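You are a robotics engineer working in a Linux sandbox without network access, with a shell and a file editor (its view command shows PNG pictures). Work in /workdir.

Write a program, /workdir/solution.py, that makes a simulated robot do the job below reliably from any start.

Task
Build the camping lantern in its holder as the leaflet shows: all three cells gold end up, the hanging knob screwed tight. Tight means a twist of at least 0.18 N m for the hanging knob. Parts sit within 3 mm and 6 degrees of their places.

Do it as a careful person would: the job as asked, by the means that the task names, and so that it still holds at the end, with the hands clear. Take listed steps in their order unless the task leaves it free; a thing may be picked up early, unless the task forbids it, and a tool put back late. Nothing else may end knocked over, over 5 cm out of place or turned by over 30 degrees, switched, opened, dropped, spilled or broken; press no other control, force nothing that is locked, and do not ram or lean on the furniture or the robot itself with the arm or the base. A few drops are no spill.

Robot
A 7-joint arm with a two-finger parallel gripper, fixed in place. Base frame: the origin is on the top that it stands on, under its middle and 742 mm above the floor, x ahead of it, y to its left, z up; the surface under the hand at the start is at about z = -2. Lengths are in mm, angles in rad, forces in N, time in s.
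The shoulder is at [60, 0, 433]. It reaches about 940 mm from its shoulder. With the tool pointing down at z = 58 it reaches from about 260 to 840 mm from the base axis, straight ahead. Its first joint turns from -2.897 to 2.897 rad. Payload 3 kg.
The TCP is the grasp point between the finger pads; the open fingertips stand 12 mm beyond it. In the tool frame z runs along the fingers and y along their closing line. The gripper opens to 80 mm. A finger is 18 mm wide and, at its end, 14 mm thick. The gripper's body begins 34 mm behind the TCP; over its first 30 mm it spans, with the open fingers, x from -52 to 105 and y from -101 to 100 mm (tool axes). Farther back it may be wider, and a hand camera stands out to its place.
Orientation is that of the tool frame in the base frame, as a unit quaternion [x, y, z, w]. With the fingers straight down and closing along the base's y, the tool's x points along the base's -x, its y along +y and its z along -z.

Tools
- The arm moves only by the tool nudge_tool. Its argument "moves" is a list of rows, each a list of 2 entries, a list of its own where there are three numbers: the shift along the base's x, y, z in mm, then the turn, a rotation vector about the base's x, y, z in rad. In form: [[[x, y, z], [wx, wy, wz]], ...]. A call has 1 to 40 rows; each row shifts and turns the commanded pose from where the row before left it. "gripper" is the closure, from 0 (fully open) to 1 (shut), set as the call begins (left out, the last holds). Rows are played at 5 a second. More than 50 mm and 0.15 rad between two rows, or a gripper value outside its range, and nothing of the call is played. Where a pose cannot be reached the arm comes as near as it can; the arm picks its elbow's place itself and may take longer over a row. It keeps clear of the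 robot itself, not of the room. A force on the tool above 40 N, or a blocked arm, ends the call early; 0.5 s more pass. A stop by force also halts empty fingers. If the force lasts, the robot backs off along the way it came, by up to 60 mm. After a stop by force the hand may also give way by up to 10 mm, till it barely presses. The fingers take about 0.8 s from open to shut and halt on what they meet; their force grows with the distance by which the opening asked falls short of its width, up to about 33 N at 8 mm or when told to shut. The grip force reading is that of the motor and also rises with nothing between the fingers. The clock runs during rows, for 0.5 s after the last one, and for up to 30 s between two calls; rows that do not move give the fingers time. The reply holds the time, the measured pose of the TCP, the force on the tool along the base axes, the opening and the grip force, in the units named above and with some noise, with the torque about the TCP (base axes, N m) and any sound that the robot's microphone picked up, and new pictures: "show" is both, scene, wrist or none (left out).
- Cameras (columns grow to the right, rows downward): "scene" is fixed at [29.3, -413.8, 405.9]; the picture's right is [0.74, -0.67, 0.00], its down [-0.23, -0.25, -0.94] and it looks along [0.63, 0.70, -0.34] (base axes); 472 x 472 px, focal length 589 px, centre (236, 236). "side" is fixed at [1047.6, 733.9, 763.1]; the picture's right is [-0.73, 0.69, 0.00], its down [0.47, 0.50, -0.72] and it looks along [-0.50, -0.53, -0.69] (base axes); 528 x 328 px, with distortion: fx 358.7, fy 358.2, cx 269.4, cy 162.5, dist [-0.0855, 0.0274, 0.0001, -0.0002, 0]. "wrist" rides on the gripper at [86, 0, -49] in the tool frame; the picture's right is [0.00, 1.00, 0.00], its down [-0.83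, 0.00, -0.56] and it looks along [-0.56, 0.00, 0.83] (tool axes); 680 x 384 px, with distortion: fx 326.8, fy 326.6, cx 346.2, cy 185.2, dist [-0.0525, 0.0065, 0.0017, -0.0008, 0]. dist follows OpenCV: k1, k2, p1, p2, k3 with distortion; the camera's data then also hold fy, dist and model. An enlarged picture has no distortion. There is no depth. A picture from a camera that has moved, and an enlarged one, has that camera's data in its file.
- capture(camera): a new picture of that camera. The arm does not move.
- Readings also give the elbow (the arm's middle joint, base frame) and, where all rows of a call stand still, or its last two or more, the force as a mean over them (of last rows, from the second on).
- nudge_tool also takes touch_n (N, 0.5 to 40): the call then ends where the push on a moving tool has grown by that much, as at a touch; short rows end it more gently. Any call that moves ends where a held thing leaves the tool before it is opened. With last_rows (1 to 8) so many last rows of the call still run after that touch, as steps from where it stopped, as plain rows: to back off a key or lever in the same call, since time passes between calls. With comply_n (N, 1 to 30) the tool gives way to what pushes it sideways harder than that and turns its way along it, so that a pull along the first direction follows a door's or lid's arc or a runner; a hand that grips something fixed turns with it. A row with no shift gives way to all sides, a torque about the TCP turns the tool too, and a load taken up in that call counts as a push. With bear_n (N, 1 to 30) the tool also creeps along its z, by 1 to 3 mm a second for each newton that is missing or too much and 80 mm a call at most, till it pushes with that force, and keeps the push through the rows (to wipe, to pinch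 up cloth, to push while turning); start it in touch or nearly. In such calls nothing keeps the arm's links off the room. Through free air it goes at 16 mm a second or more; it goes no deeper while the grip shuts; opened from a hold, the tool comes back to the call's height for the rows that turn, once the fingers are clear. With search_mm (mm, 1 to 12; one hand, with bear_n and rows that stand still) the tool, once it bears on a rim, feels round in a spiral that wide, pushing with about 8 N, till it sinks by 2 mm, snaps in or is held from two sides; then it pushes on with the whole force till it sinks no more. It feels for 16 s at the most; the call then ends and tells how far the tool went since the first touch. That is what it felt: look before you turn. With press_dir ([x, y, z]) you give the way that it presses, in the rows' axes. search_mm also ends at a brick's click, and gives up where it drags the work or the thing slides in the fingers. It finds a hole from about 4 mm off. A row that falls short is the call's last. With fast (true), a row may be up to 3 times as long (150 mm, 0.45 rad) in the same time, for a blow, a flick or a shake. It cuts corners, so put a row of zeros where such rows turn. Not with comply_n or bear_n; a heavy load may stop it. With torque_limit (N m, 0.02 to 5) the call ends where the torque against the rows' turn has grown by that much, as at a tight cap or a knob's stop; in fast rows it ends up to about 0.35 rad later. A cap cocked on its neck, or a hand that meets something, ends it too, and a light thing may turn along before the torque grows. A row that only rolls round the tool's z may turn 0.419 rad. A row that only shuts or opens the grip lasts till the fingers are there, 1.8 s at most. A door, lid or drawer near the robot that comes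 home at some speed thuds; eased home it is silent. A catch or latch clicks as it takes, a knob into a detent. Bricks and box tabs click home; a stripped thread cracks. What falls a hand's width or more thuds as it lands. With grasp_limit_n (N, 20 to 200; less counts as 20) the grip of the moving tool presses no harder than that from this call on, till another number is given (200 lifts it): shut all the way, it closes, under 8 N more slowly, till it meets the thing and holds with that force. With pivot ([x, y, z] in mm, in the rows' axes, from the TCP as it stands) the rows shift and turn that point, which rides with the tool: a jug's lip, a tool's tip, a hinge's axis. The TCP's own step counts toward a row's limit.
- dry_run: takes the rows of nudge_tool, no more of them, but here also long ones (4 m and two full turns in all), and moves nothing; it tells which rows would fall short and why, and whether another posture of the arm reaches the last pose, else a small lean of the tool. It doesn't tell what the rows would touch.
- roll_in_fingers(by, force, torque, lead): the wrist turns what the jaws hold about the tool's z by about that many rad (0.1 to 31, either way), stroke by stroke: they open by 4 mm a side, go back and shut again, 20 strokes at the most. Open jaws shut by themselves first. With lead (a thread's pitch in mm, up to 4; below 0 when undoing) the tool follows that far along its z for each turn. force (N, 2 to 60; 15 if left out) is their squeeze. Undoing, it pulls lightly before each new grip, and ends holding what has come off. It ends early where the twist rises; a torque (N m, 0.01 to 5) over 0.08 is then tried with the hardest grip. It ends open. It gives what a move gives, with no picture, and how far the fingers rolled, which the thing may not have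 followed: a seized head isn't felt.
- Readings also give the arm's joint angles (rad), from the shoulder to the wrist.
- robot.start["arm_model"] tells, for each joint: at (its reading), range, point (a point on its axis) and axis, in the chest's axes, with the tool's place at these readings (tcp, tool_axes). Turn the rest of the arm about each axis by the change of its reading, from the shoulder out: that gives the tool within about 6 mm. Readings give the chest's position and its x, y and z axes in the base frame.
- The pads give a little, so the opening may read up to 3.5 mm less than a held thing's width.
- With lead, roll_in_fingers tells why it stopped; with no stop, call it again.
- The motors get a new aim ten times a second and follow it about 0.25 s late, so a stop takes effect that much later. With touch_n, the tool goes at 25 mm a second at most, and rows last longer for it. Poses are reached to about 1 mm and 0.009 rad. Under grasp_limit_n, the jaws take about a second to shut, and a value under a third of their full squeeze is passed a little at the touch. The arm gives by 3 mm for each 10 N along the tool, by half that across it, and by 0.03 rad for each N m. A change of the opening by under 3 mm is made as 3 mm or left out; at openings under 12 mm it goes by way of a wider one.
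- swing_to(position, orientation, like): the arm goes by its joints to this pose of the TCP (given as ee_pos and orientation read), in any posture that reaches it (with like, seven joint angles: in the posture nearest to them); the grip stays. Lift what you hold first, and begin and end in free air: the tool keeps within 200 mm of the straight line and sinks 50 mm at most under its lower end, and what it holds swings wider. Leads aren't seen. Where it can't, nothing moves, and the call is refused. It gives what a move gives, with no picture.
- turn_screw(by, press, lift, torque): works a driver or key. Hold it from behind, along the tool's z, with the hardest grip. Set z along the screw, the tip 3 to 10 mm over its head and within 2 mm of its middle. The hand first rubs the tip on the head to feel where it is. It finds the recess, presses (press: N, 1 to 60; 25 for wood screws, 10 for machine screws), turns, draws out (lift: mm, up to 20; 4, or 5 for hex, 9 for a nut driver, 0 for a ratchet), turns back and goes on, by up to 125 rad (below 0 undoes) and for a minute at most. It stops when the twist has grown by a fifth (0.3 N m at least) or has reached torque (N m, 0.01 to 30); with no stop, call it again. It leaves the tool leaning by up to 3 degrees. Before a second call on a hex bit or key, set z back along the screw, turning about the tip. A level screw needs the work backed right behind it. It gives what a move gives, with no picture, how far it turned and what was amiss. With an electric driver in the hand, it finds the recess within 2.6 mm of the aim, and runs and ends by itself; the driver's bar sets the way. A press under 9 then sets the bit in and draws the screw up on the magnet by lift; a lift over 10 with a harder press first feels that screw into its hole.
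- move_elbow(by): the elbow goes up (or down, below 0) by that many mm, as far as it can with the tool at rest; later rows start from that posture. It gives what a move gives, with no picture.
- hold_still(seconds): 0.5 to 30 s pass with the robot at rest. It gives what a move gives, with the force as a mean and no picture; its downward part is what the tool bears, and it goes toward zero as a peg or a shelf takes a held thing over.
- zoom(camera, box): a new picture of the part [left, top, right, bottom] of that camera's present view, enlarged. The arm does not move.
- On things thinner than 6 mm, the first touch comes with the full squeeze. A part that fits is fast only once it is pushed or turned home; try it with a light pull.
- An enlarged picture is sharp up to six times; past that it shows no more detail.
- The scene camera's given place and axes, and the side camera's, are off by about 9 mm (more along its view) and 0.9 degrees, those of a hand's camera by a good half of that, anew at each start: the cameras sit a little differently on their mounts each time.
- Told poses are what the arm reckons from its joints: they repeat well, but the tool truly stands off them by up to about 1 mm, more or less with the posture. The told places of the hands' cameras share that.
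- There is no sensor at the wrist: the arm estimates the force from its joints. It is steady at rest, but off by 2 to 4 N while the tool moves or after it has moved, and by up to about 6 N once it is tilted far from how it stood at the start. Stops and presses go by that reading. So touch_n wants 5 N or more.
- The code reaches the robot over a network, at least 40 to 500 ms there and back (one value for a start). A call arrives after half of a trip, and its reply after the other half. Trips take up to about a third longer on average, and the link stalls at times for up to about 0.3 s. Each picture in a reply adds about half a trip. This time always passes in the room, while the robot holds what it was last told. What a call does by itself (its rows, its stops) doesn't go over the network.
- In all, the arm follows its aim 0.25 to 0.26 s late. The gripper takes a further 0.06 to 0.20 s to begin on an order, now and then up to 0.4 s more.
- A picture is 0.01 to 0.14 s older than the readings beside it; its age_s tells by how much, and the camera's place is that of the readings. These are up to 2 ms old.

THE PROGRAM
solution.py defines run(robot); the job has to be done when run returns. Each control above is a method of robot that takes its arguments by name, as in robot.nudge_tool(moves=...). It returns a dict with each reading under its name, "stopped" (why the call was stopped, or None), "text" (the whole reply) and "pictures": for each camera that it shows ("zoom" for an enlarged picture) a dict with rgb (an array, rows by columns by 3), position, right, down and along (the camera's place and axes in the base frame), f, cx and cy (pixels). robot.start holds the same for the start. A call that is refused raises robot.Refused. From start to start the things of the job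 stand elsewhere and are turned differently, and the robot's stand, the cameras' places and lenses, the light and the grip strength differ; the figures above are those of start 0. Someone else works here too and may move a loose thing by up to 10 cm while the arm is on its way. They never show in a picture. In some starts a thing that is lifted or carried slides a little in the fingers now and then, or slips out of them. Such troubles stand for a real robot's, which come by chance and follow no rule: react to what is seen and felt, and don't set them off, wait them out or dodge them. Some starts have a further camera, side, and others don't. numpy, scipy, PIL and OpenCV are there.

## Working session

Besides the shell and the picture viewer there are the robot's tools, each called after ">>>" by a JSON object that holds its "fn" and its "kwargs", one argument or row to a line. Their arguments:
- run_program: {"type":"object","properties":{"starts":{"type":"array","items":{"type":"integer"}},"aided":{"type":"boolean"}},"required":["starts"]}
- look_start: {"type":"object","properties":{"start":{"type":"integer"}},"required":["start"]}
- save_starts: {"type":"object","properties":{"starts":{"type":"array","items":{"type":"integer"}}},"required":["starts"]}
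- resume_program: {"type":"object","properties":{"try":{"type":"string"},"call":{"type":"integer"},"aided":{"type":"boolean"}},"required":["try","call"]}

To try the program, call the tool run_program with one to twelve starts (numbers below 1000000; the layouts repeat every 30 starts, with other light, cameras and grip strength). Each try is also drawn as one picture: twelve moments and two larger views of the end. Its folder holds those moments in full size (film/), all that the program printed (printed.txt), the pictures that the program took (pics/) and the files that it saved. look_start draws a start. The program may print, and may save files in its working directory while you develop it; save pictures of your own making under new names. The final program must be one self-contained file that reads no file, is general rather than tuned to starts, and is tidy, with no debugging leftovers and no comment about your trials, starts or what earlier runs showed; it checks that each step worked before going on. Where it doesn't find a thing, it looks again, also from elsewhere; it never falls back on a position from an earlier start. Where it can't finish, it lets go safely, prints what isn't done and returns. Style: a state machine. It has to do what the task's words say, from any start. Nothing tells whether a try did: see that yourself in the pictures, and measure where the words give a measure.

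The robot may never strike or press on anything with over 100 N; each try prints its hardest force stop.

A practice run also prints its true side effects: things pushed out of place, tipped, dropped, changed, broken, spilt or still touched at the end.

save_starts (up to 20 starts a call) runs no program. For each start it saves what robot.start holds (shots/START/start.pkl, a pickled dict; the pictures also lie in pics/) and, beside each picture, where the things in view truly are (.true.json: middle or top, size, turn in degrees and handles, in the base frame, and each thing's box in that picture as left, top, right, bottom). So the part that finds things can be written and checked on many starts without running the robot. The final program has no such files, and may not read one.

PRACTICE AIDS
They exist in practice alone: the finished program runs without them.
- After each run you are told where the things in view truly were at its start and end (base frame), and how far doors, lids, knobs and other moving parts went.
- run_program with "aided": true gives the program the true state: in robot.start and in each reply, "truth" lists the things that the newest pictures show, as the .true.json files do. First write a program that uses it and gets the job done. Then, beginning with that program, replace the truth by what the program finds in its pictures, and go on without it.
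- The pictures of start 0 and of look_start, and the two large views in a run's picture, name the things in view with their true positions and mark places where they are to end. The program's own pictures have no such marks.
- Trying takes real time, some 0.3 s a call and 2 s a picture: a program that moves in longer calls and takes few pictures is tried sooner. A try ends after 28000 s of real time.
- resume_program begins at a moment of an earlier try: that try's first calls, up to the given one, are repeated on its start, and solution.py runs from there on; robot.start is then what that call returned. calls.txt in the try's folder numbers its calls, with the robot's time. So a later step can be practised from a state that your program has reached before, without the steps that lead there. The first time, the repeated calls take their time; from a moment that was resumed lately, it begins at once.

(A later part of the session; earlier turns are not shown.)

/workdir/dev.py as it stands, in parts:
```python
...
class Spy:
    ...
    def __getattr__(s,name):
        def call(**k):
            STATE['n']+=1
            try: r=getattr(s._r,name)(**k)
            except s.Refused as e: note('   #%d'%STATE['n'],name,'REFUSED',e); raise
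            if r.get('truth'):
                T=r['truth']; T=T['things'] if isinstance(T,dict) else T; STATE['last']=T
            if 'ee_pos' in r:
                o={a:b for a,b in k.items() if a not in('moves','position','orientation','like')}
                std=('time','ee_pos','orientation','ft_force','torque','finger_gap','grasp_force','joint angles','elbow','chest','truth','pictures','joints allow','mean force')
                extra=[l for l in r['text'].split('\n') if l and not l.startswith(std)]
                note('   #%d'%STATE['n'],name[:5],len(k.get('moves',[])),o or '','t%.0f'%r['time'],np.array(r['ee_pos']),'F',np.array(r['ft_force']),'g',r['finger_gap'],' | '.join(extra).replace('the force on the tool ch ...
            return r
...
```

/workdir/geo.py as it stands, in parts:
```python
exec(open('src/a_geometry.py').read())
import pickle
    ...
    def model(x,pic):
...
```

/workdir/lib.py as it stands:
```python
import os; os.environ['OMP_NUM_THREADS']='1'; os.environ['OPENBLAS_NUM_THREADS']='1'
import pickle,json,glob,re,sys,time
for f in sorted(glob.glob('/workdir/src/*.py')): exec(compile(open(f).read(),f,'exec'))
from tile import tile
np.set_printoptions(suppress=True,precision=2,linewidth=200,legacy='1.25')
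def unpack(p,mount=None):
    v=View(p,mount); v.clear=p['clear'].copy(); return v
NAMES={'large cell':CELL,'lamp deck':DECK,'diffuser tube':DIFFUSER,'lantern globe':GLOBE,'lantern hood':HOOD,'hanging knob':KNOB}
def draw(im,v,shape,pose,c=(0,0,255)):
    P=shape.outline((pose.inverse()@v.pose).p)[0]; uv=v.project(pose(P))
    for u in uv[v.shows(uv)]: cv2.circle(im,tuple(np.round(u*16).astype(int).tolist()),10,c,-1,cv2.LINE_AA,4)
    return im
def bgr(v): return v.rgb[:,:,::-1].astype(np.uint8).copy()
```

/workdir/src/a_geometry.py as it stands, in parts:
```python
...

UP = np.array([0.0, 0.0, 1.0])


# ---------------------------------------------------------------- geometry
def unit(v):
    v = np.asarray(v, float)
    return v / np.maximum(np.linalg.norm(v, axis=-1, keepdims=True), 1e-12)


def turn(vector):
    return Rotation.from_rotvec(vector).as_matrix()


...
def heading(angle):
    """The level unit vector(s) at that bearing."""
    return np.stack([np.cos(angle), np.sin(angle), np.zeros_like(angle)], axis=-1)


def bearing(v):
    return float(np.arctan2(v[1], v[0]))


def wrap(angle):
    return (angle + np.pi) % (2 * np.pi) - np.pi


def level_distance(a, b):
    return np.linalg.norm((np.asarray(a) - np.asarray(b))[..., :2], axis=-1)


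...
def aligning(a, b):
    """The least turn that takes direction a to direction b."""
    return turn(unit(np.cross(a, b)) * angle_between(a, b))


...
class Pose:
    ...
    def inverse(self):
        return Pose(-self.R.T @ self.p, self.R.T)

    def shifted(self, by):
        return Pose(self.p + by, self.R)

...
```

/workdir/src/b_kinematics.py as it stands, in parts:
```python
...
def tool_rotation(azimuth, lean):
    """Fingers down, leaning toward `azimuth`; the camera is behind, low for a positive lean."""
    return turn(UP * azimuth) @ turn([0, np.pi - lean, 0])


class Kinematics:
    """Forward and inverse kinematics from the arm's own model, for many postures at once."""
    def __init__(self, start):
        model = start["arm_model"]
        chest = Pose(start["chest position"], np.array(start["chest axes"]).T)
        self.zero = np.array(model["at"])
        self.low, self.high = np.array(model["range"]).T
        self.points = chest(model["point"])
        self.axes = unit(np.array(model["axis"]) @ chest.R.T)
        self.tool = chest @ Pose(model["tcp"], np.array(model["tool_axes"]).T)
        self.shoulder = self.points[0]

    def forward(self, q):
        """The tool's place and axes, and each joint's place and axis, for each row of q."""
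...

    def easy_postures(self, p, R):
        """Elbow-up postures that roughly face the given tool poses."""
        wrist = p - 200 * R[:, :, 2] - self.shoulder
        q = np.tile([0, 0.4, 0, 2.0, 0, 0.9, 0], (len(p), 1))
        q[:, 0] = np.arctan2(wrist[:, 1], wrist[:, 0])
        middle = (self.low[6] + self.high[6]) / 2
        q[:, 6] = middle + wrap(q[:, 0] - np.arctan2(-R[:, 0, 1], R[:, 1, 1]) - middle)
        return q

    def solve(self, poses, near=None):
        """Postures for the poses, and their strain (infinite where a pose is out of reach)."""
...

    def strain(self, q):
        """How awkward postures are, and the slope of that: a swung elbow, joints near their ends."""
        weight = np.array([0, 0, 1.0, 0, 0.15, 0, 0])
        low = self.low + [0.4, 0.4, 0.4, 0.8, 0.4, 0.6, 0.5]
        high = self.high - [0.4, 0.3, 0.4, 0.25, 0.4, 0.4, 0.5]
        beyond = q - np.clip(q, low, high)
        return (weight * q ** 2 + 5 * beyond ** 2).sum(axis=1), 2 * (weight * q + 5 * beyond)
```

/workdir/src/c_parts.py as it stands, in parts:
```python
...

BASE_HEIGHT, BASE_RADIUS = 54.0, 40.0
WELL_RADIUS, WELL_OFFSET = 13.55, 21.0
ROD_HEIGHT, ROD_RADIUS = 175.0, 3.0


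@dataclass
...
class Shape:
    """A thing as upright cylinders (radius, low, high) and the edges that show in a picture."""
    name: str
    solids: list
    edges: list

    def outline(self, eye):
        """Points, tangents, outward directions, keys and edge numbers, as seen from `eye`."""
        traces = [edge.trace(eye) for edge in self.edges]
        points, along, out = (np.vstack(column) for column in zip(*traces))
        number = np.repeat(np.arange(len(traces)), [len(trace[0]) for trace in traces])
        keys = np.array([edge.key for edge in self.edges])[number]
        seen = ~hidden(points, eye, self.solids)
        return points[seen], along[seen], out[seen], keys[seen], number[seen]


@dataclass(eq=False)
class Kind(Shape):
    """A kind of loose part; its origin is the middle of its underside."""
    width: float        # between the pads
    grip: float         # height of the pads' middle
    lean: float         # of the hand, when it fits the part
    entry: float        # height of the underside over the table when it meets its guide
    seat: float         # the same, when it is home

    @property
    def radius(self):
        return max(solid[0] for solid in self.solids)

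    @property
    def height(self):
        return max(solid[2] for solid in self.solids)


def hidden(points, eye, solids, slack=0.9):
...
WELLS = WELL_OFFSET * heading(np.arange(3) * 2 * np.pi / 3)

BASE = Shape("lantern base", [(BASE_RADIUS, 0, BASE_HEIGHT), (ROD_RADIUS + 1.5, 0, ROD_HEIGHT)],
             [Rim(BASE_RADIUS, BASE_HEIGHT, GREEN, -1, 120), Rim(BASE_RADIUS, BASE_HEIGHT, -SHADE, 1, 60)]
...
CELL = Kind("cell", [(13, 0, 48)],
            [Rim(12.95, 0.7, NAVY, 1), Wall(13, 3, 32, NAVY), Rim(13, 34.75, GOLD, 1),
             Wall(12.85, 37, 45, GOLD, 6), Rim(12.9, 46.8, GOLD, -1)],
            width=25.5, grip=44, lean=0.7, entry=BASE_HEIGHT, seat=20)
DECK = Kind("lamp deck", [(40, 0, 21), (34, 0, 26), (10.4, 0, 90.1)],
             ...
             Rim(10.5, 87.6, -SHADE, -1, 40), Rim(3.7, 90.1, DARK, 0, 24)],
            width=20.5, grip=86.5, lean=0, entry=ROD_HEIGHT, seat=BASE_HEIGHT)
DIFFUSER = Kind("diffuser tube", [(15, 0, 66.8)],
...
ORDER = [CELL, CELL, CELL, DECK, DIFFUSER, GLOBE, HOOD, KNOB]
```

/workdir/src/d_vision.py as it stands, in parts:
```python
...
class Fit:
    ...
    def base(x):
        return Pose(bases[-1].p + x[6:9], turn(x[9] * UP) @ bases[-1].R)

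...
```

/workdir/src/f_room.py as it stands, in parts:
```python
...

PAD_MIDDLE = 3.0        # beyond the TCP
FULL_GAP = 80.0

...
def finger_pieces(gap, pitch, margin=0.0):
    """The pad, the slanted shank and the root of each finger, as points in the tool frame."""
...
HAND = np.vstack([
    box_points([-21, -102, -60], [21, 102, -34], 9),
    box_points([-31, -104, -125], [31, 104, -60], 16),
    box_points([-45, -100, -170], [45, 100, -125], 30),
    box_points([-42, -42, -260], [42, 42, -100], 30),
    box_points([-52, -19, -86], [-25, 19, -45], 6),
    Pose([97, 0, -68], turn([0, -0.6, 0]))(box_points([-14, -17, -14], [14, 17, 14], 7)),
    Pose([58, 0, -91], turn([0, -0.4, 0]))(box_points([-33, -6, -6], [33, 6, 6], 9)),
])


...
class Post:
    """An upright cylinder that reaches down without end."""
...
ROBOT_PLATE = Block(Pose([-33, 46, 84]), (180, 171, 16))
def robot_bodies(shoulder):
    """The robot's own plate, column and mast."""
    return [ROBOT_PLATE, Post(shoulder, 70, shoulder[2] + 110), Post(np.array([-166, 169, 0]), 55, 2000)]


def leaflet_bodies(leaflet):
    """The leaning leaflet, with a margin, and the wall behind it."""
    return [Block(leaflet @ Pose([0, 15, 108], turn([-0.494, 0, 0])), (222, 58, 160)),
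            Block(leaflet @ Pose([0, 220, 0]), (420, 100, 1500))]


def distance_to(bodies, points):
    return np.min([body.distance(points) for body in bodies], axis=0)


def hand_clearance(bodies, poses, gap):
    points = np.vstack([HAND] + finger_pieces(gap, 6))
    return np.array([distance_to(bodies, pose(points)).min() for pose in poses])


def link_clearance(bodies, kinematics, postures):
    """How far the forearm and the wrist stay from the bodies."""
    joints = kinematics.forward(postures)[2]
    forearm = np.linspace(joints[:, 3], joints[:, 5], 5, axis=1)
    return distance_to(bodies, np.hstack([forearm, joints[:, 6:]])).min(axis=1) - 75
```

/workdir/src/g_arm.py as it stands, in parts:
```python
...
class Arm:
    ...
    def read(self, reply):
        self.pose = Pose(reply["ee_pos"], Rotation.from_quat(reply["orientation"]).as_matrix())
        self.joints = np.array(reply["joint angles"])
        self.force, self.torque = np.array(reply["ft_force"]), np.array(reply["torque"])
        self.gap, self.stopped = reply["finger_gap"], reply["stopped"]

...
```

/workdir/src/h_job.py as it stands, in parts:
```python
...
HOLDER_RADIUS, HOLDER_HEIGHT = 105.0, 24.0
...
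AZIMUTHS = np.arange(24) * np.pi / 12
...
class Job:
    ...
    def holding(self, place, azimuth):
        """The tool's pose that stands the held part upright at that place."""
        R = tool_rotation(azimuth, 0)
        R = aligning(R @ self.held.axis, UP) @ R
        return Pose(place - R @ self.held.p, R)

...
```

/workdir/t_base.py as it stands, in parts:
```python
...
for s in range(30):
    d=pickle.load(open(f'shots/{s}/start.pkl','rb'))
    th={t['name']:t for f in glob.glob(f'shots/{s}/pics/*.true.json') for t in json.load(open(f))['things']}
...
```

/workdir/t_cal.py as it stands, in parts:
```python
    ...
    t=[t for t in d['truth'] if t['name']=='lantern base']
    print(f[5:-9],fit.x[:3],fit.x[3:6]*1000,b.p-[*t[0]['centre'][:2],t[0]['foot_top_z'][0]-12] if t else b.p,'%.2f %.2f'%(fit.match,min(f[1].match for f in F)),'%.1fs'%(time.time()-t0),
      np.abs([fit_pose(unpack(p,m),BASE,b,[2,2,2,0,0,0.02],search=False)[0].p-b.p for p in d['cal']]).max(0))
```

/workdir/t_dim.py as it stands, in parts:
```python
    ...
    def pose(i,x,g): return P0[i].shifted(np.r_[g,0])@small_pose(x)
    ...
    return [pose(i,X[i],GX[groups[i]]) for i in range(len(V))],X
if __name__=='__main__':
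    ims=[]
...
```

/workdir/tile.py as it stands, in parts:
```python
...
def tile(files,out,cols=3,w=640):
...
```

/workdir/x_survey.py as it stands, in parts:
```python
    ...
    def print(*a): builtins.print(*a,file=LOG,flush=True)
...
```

```bash
cd /workdir && python3 - <<'E'
s=open('src/b_kinematics.py').read()
a=s.index('    def easy_postures'); b=s.index('    def strain')
s=s[:a]+'''    def solve(self, poses, near, easing=0):
        """Postures for the poses, from `near` on, and their strain (infinite where there is none).

        For `easing` steps the elbow gives way toward less strain.
        """
        p, R = np.array([pose.p for pose in poses]), np.array([pose.R for pose in poses])
        q = np.clip(np.atleast_2d(near), self.low, self.high)
        for step in range(easing + 20):
            at, facing, points, axes = self.forward(q)
            twist = Rotation.from_matrix(R @ facing.transpose(0, 2, 1)).as_rotvec()
            error = np.hstack([(p - at) / 300, twist])
            Jt = np.concatenate([np.cross(axes, at[:, None] - points) / 300, axes], axis=2)
            J = Jt.transpose(0, 2, 1)
            ease = np.clip(-0.15 * self.strain(q)[1], -0.1, 0.1) * (step < easing)
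            rest = error[..., None] - J @ ease[..., None]
            change = ease + (Jt @ np.linalg.solve(J @ Jt + 1e-3 * np.eye(6), rest))[..., 0]
            change /= np.maximum(1, np.abs(change).max(axis=1, keepdims=True) / 0.3)
            q = np.clip(q + change, self.low, self.high)
        return q, np.where(np.linalg.norm(error, axis=1) < 0.002, self.strain(q)[0], np.inf)

    def postures(self, poses, count=24):
        """That many tries at a posture for each pose, pose by pose, and their strain."""
        seeds = np.random.default_rng(0).uniform(self.low, self.high, (count, 7))
        seeds[:, [1, 3, 5]] = 0.7, 1.9, 0.8
        return self.solve([pose for pose in poses for _ in seeds], np.tile(seeds, (len(poses), 1)), easing=50)

'''+s[b:]
s=s.replace('''        self.low, self.high = np.array(model["range"]).T
''','''        self.low, self.high = (np.array(model["range"]) + [0.04, -0.04]).T
        self.high[0] = 2.05                         # beyond it, the elbow meets the robot's mast
        self.low[2], self.high[2] = -1.6, 1.6       # the elbow stays up
''')
s=s.replace("high = self.high - [0.4, 0.3, 0.4, 0.25, 0.4, 0.4, 0.5]","high = self.high - [0.2, 0.3, 0.4, 0.25, 0.4, 0.4, 0.5]")
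open('src/b_kinematics.py','w').write(s)

s=open('src/c_parts.py').read()
s=s.replace("    lean: float         # of the hand, when it fits the part","    leans: tuple        # with which the hand can fit the part")
s=s.replace("lean=0.7,","leans=(0.7, -1.05),").replace("lean=0,","leans=(0,),")
s=s.replace('''    @property
    def radius(self):
        return max(solid[0] for solid in self.solids)

    @property
    def height(self):
        return max(solid[2] for solid in self.solids)

''','').replace('''    edges: list

''','''    edges: list

    @property
    def radius(self):
        return max(solid[0] for solid in self.solids)

    @property
    def height(self):
        return max(solid[2] for solid in self.solids)

    def hull(self, margin=0.0):
        """Points that enclose the thing."""
        return np.vstack([(radius + margin) * heading(AZIMUTHS) + z * UP
                          for radius, low, high in self.solids for z in (low - margin, high + margin)])

''').replace('''    seat: float         # the same, when it is home


''','''    seat: float         # the same, when it is home

''').replace('''    seat: float         # the same, when it is home
''','''    seat: float         # the same, when it is home

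    def held(self, lean):
        """The part's pose in the tool frame, when the hand takes it upright with that lean."""
        R = tool_rotation(0, lean)
        return Pose(self.grip * UP - PAD_MIDDLE * R[:, 2], R).inverse()

''')
open('src/c_parts.py','w').write(s)
s=open('src/a_geometry.py').read()
s=s.replace("UP = np.array([0.0, 0.0, 1.0])\n","UP = np.array([0.0, 0.0, 1.0])\nAZIMUTHS = np.arange(24) * np.pi / 12\n")
open('src/a_geometry.py','w').write(s)
s=open('src/f_room.py').read()
s=s.replace('''[33, 6, 6], 9)),
])''','''[33, 6, 6], 9)),
    np.linspace([35, 0, -20], [80, 0, -45], 8),
])''')
s+='''def holding(held, place, azimuth):
    """The tool's pose that stands a held part upright at the place, with the fingers toward the azimuth."""
    R = aligning(tool_rotation(0, 0) @ held.axis, UP) @ tool_rotation(0, 0)
    R = turn(azimuth * UP) @ R
    return Pose(place - R @ held.p, R)


def way_out(place):
    """The direction in which a part leaves its place: up, and away from the robot's plate if that is near."""
    local = ROBOT_PLATE.pose.inverse()(place)
    away = (local - np.clip(local, np.negative(ROBOT_PLATE.half), ROBOT_PLATE.half)) * [1, 1, 0]
    return UP + 0.6 * unit(away) * (np.linalg.norm(away) < 60)


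@dataclass(eq=False)
class Part:
    kind: Kind
    pose: Pose

    def bodies(self):
        return [Post(self.pose.p, radius, self.pose.p[2] + high) for radius, _, high in self.kind.solids]


@dataclass
class Reach:
    """A pose of the tool, the posture for it, and how awkward it is."""
    cost: float = np.inf
    index: int = 0
    pose: Pose = None
    posture: np.ndarray = None


class Bench:
    """What stands where, and how the hand can get at it."""

    def __init__(self, arm):
        self.arm = arm
        self.fixed = robot_bodies(arm.kinematics.shoulder)
        self.base = None
        self.loose, self.fitted = [], []

    @property
    def table(self):
        return 0.0 if self.base is None else self.base.p[2]

    def outward(self, place):
        return bearing(place - self.arm.kinematics.shoulder)

    def lantern(self):
        if self.base is None:
            return []
        sizes = (HOLDER_RADIUS, HOLDER_HEIGHT), (BASE_RADIUS + 2, BASE_HEIGHT - 12), (ROD_RADIUS, ROD_HEIGHT)
        return ([Post(self.base.p, radius, self.table + height) for radius, height in sizes]
                + [body for part in self.fitted for body in part.bodies()])

    def around(self, *ignored):
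        return self.fixed + [body for part in self.loose if part not in ignored for body in part.bodies()]

    def best(self, poses, bodies, gap, dislike=0.0, way=None):
        """The least awkward of the poses: the least strain, the most room, the least dislike."""
        kinematics, top = self.arm.kinematics, [Post(np.zeros(3), 5000, self.table)]
        shifts = [0 * UP] if way is None else [rise * way for rise in (0, 30, 60, 100)]
        room = np.min([hand_clearance(bodies, [pose.shifted(by) for pose in poses], gap) for by in shifts], axis=0)
        free = np.flatnonzero((room > 3) & (hand_clearance(top, poses, gap) > 2.5))
        if not len(free):
            return Reach()
        postures, cost = kinematics.postures([poses[k] for k in free])
        index = np.repeat(free, len(cost) // len(free))
        cost += (dislike + 6 * np.exp(-np.maximum(room, 0) / 8))[index]
        cost += 0.02 * ((postures - self.arm.joints) ** 2).sum(axis=1)
        links = link_clearance(bodies + top, kinematics, postures)
        cost += np.where(links > 0, np.exp(-np.abs(links) / 15), np.inf)
        k = cost.argmin()
        return Reach(cost[k], index[k], poses[index[k]], postures[k])

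    def plan_grip(self, part, leans):
        poses = [holding(part.kind.held(lean), part.pose.p, azimuth) for lean in leans for azimuth in AZIMUTHS]
        return self.best(poses, self.around(part) + self.lantern(), min(part.kind.width + 22, FULL_GAP),
                         np.repeat(np.abs(leans), len(AZIMUTHS)), way_out(part.pose.p))

    def plan_fit(self, kind, held, seat, *ignored):
        """A cell goes in with the fingers toward the rod; the other parts go on from any side."""
        azimuths, bodies = AZIMUTHS, self.around(*ignored)
        if kind is CELL:
            azimuths, bodies = bearing(self.base.p - seat) + np.linspace(-0.7, 0.7, 15), bodies + self.lantern()
        return self.best([holding(held, seat, azimuth) for azimuth in azimuths], bodies, kind.width + 8)

    def free_seats(self, kind):
        places = self.base(WELLS) if kind is CELL else [self.base.p]
        seats = [place + kind.seat * UP for place in places]
        return [seat for seat in seats
                if all(np.linalg.norm(seat - part.pose.p) > 10 for part in self.fitted if part.kind is kind)]

    def free_place(self, kind):
        """A roomy place near the holder, well within reach."""
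        places = np.vstack([self.base.p + radius * heading(AZIMUTHS) for radius in (170, 200, 230)])
        reach = level_distance(places, self.arm.kinematics.shoulder)
        room = distance_to(self.around() + self.lantern(), places + UP) - kind.radius
        return places[(np.minimum(room, 80) - np.abs(reach - 520) / 6).argmax()]


'''
open('src/f_room.py','w').write(s)
s=open('src/c_parts.py').read()
s=s.replace("ROD_HEIGHT, ROD_RADIUS = 175.0, 3.0\n","ROD_HEIGHT, ROD_RADIUS = 175.0, 3.0\nHOLDER_HEIGHT, HOLDER_RADIUS = 22.0, 100.0\n")
open('src/c_parts.py','w').write(s)
E
mv src/h_job.py old_job.py
cat >> lib.py <<'E'

def things(s):
    th={}
    for f in glob.glob(f'/workdir/shots/{s%30}/pics/*.true.json'):
        for t in json.load(open(f))['things']: th[(t['name'],tuple(t['centre']))]=t
    return list(th.values())
E
cat > t_plan.py <<'E'
from lib import *
class FA: pass
def setup(s):
    S=pickle.load(open(f'shots/{s}/start.pkl','rb')); a=FA(); a.kinematics=Kinematics(S); a.joints=np.array(S['joint angles']); B=Bench(a); T=things(s)
    b=[t for t in T if t['name']=='lantern base'][0]; z=b['foot_top_z'][1]-175
    B.base=Pose([*b['centre'][:2],z],turn(UP*np.radians(b['yaw']+30)))
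    for t in T:
        if t['name'] in NAMES: B.loose.append(Part(NAMES[t['name']],Pose([*t['centre'][:2],z])))
        if 'leaflet' in t['name']: B.fixed+=leaflet_bodies(Pose([*t['centre'][:2],z],turn(UP*np.radians(t['yaw']))))
    return B
if __name__=='__main__':
  for s in range(int(sys.argv[1]),int(sys.argv[2])):
    B=setup(s); o=f'{s:2d} n{len(B.loose)}{len(B.fixed)} '
    f=lambda r:'%4.1f'%r.cost if r.cost<99 else '   -'
    for seat in B.free_seats(CELL):
        o+='[%4d'%np.degrees(wrap(bearing(B.base.p-seat)-B.outward(seat)))
        o+=''.join(f(B.plan_fit(CELL,CELL.held(l),seat,*[p for p in B.loose if p.kind is CELL])) for l in CELL.leans)
        B.fitted=[Part(CELL,Pose(w)) for w in B.free_seats(CELL) if np.linalg.norm(w-seat)>1]
        o+=' |'+''.join(f(B.plan_fit(CELL,CELL.held(l),seat,*B.loose)) for l in CELL.leans)+']'; B.fitted=[]
    for p in sorted(B.loose,key=lambda p:ORDER.index(p.kind)):
        r=[B.plan_grip(p,[l]) for l in p.kind.leans]
        if min(x.cost for x in r)>3: o+=' '+p.kind.name[-4:]+''.join(f(x) for x in r)+'/'+f(B.plan_grip(p,[0,.2,-.2,.45,-.45,-.7]))
        if p.kind is not CELL: B.loose=[x for x in B.loose if x is not p and x.kind is not CELL]
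    print(o,flush=True)
E
(python3 t_plan.py 0 15 > /tmp/a.txt & python3 t_plan.py 15 30 > /tmp/b.txt; wait); cat /tmp/a.txt /tmp/b.txt
```

```text
 0 n83 [  49 3.2   - | 4.2   -][ 168 2.8   - | 3.8   -][ -73 3.2   - | 4.2   -] deck   -/ 1.0
 1 n85 [  13 3.9   - | 5.6   -][ 134 2.7   - | 3.7   -][-109 3.6   - | 4.7   -] cell 3.3   -/ 0.9
 2 n85 [  -4 4.5   - |   -   -][ 117 2.8   - | 3.8   -][-125 3.6   - | 4.9   -] cell 3.5   -/ 0.7 deck   -/ 0.7
 3 n85 [-151 3.2   - | 4.3   -][ -31 4.2   - | 5.2   -][  91 2.9   - | 3.9   -] cell 3.6   -/ 0.8 knob   -/   -
 4 n83 [-175 2.7   - | 3.7   -][ -57 3.3   - | 4.3   -][  66 3.0   - | 4.0   -] hood   -/ 0.7
 5 n83 [  11 3.9   - | 5.6   -][ 132 2.7   - | 3.7   -][-111 3.7   - | 4.8   -]
 6 n85 [-136 3.6   - | 4.4   -][ -15 4.1   - | 5.8   -][ 107 2.8   - | 3.8   -] hood   -/ 0.4
 7 n83 [ 176 3.1   - | 3.9   -][ -66 4.6   - | 5.6   -][  57 3.2   - | 4.3   -]
 8 n83 [   8 4.2   - | 6.1   -][ 129 2.8   - | 3.8   -][-113 3.9   - | 5.1   -]
 9 n85 [  50 3.3   - | 4.3   -][ 169 2.8   - | 3.9   -][ -73 5.1   - |   -   -] cell 3.4 3.0/ 0.9 cell 3.1 3.3/ 1.1 cell   -   -/ 0.8
10 n85 [-144 3.0   - | 4.1   -][ -24 3.9   - | 5.0   -][  99 2.8   - | 3.8   -] cell   -   -/   -
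15 n85 [-173 3.0   - | 4.0   -][ -54 4.3   - | 6.7   -][  68 3.4   - | 4.1   -] cell   - 4.7/ 0.9
16 n83 [  14 4.0   - | 5.7   -][ 135 2.7   - | 3.7   -][-108 3.5   - | 4.5   -] deck   -/ 0.5 knob   -/   -
17 n85 [  51 3.1   - | 4.2   -][ 170 2.8   - | 3.8   -][ -71 5.4   - |   -   -] cell 3.3 3.4/ 0.6 deck   -/ 0.6
18 n83 [  -1 4.5   - | 6.1   -][ 120 2.8   - | 3.8   -][-123 4.6   - | 5.0   -] cell 3.7 3.4/ 0.5
19 n85 [ 175 2.8   - | 3.8   -][ -66 3.1   - | 4.2   -][  57 3.5   - | 4.2   -] cell 3.3 4.3/ 1.3Traceback (most recent call last):
  File "/workdir/t_plan.py", line 13, in <module>
    B=setup(s); o=f'{s:2d} n{len(B.loose)}{len(B.fixed)} '
  File "/workdir/t_plan.py", line 5, in setup
    b=[t for t in T if t['name']=='lantern base'][0]; z=b['foot_top_z'][1]-175
      ~~~~~~~~~~~~~~~~~~~~~~~~~~~~~~~~~~~~~~~~~~~^^^
IndexError: list index out of range
Traceback (most recent call last):
  File "/workdir/t_plan.py", line 13, in <module>
    B=setup(s); o=f'{s:2d} n{len(B.loose)}{len(B.fixed)} '
  File "/workdir/t_plan.py", line 5, in setup
    b=[t for t in T if t['name']=='lantern base'][0]; z=b['foot_top_z'][1]-175
      ~~~~~~~~~~~~~~~~~~~~~~~~~~~~~~~~~~~~~~~~~~~^^^
IndexError: list index out of range
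```

```bash
cd /workdir && python3 - <<'E'
s=open('src/c_parts.py').read()
s=s.replace("    grip: float         # height of the pads' middle","    grip: float         # how far down the fingers come, as a height on the part")
s=s.replace('''        return Pose(self.grip * UP - PAD_MIDDLE * R[:, 2], R).inverse()''','''        middle = self.grip + PAD_HALF * (np.cos(lean) + abs(np.sin(lean)))
        return Pose(middle * UP - PAD_MIDDLE * R[:, 2], R).inverse()''')
for a,b in (('grip=44','grip=31.5'),('grip=86.5','grip=77.5'),('grip=65','grip=56'),('grip=18','grip=9'),('grip=13','grip=4')): s=s.replace(a,b)
s=s.replace("BASE_HEIGHT, BASE_RADIUS =","PAD_MIDDLE, PAD_HALF = 3.0, 9.0     # a pad's middle beyond the TCP, and half its side\nBASE_HEIGHT, BASE_RADIUS =")
open('src/c_parts.py','w').write(s)
s=open('src/f_room.py').read()
s=s.replace("PAD_MIDDLE = 3.0        # beyond the TCP\n","")
open('src/f_room.py','w').write(s)
E
python3 - <<'E'
from t_plan import *
B=setup(9); seat=B.free_seats(CELL)[0]; a0=bearing(B.base.p-seat)
pts=np.vstack([HAND]+finger_pieces(33,3))
for nb in (0,1):
  B.fitted=[Part(CELL,Pose(w)) for w in B.free_seats(CELL)[1:]] if nb else []
  for back in (0,3):
    for l in (.6,.7,.8,-1.05,-1.15,-1.25):
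        o=[]
        for da in (0,.15,.3,.45,.6,.75):
            P=holding(CELL.held(l),seat,a0+da).shifted(-back*heading(np.array(a0+da))); d=distance_to(B.lantern(),P(pts)); o.append(d.min())
            if da==0: w=pts[d.argmin()]; low=P(HAND)[:,2].min()-seat[2]
        print(nb,back,l,np.array(o),w,round(low))
B=setup(10); p=[p for p in B.loose if p.pose.p[0]<170][0]; print(p.pose.p,way_out(p.pose.p),[(q.kind.name,q.pose.p) for q in B.loose if level_distance(q.pose.p,p.pose.p)<200])
for l in (0.3,.5,.7,-.7,-1.05):
    P=[holding(CELL.held(l),p.pose.p,a) for a in AZIMUTHS]
    print(l,hand_clearance(B.fixed,P,47).round().astype(int)); print('   ',hand_clearance(B.around(p)[5:],P,47).round().astype(int))
E
```

```text
0 0 0.6 [ 2.85  1.97  1.67  0.25 -0.71 -2.13] [-52.    -2.71 -45.  ] 30
0 0 0.7 [9.45 8.92 8.38 6.65 3.57 0.46] [-52.     2.71 -45.  ] 19
0 0 0.8 [9.5  9.5  9.5  6.62 3.54 0.43] [ 9.  16.5 12. ] 8
0 0 -1.05 [ 0.59 -2.04 -0.62 -1.59  0.01 -0.05] [ 77.54  -3.4  -64.35] 23
0 0 -1.15 [-0.06 -0.09  0.56 -1.51 -1.26  0.67] [-46.6   -2.71 -45.  ] 16
0 0 -1.25 [-3.08 -3.08 -3.08 -2.35 -0.75  0.24] [-41.2   -8.14 -45.  ] 9
0 3 0.6 [ 5.62  4.96  4.5   3.17  1.83 -0.34] [-52.    -2.71 -45.  ] 30
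0 3 0.7 [9.5  9.5  9.5  8.81 5.95 3.09] [ 9.  16.5 12. ] 19
0 3 0.8 [9.5  9.5  9.5  8.77 5.91 3.05] [ 9.  16.5 12. ] 8
0 3 -1.05 [ 0.58 -2.08 -0.73 -1.56 -1.27  0.06] [ 81.49  -3.4  -70.13] 23
0 3 -1.15 [-1.54 -2.73 -1.54 -1.05 -0.03 -0.27] [-46.6   -8.14 -45.  ] 16
0 3 -1.25 [-5.65 -5.52 -4.77 -3.65 -3.08 -1.82] [-46.6   -2.71 -45.  ] 9
1 0 0.6 [ 2.85  1.97 -0.75 -5.05 -6.86 -8.03] [-52.    -2.71 -45.  ] 30
1 0 0.7 [ 5.85  2.76 -0.92 -4.9  -6.84 -8.01] [-9.  19.3 12. ] 19
1 0 0.8 [ 5.81  2.71 -0.96 -3.59 -5.74 -7.89] [ -9.  -19.3  12. ] 8
1 0 -1.05 [-1.26 -4.02 -5.43 -6.92 -8.41 -8.61] [-21.   -22.17 -34.  ] 23
1 0 -1.15 [-1.44 -4.51 -6.38 -7.61 -9.33 -9.33] [-21.    22.17 -34.  ] 16
1 0 -1.25 [ -4.43  -5.41  -7.99  -9.88 -10.83  -9.56] [-12.6  -22.17 -34.  ] 9
1 3 0.6 [ 5.62  4.96  2.24 -2.05 -6.34 -7.4 ] [-52.    -2.71 -45.  ] 30
1 3 0.7 [ 8.85  5.76  2.07 -2.22 -4.9  -6.84] [-9.  19.3 12. ] 19
1 3 0.8 [ 8.8   5.71  2.03 -2.26 -4.59 -6.34] [ -9.  -19.3  12. ] 8
1 3 -1.05 [-4.02 -4.02 -4.02 -5.43 -6.92 -8.41] [-21.   -22.17 -34.  ] 23
1 3 -1.15 [-4.19 -7.51 -7.68 -8.66 -8.83 -9.45] [-21.    22.17 -34.  ] 16
1 3 -1.25 [ -5.65  -8.13  -8.12  -9.98 -10.03 -10.83] [-46.6   -2.71 -45.  ] 9
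[155. 192.  -2.] [0.6 0.  1. ] [('cell', array([155., 192.,  -2.])), ('lamp deck', array([269., 191.,  -2.]))]
0.3 [-16 -16 -16 -16 -16 -16 -15 -15 -15 -15 -15 -14  -4  -6 -10 -14 -14 -14 -14 -15 -15 -15 -15 -15]
    [67 61 52 44 37 11  2 -3  4 24 29  1 -7  3 30 22  4 -2  2 12 38 45 52 61]
0.5 [-15 -15 -15 -22 -19 -23 -16 -16 -16 -16 -16 -16   1   0  -4  -8 -12 -16 -16 -16 -16 -16 -16 -16]
    [67 61 52 45 41 19  2 -2 -5 10 16  1 -8  3 17  9 -5 -2  2 20 41 45 53 61]
0.7 [-16 -16 -32 -43 -58 -61 -24 -26 -16 -16 -16 -11   9   6   3  -2  -7 -11 -16 -16 -16 -16 -16 -16]
    [68 61 53 46 42 27  3 -2 -6  1  1 -7 -9 -7  3 -1 -8 -2  4 29 42 46 53 62]
-0.7 [ -7  -6  -5  -4  -7 -11 -16 -16 -16 -16 -16 -16 -16 -16 -32 -43 -58 -61 -24 -26 -16 -16 -16 -11]
    [ 7  7  7 -1 -8 -2  4 29 42 46 53 62 68 61 53 46 42 27  3 -2 -6  1  7  6]
-1.05 [ 10  10  10  10   5  -7 -10 -15 -16 -16 -16 -16 -16 -16 -50 -44 -63 -68 -50 -28 -16 -16 -15   3]
    [-3 -2 -4 -4 -8 -2 15 39 43 48 55 64 69 63 55 48 42 39 13 -3 -7 -2 -6 -4]
```

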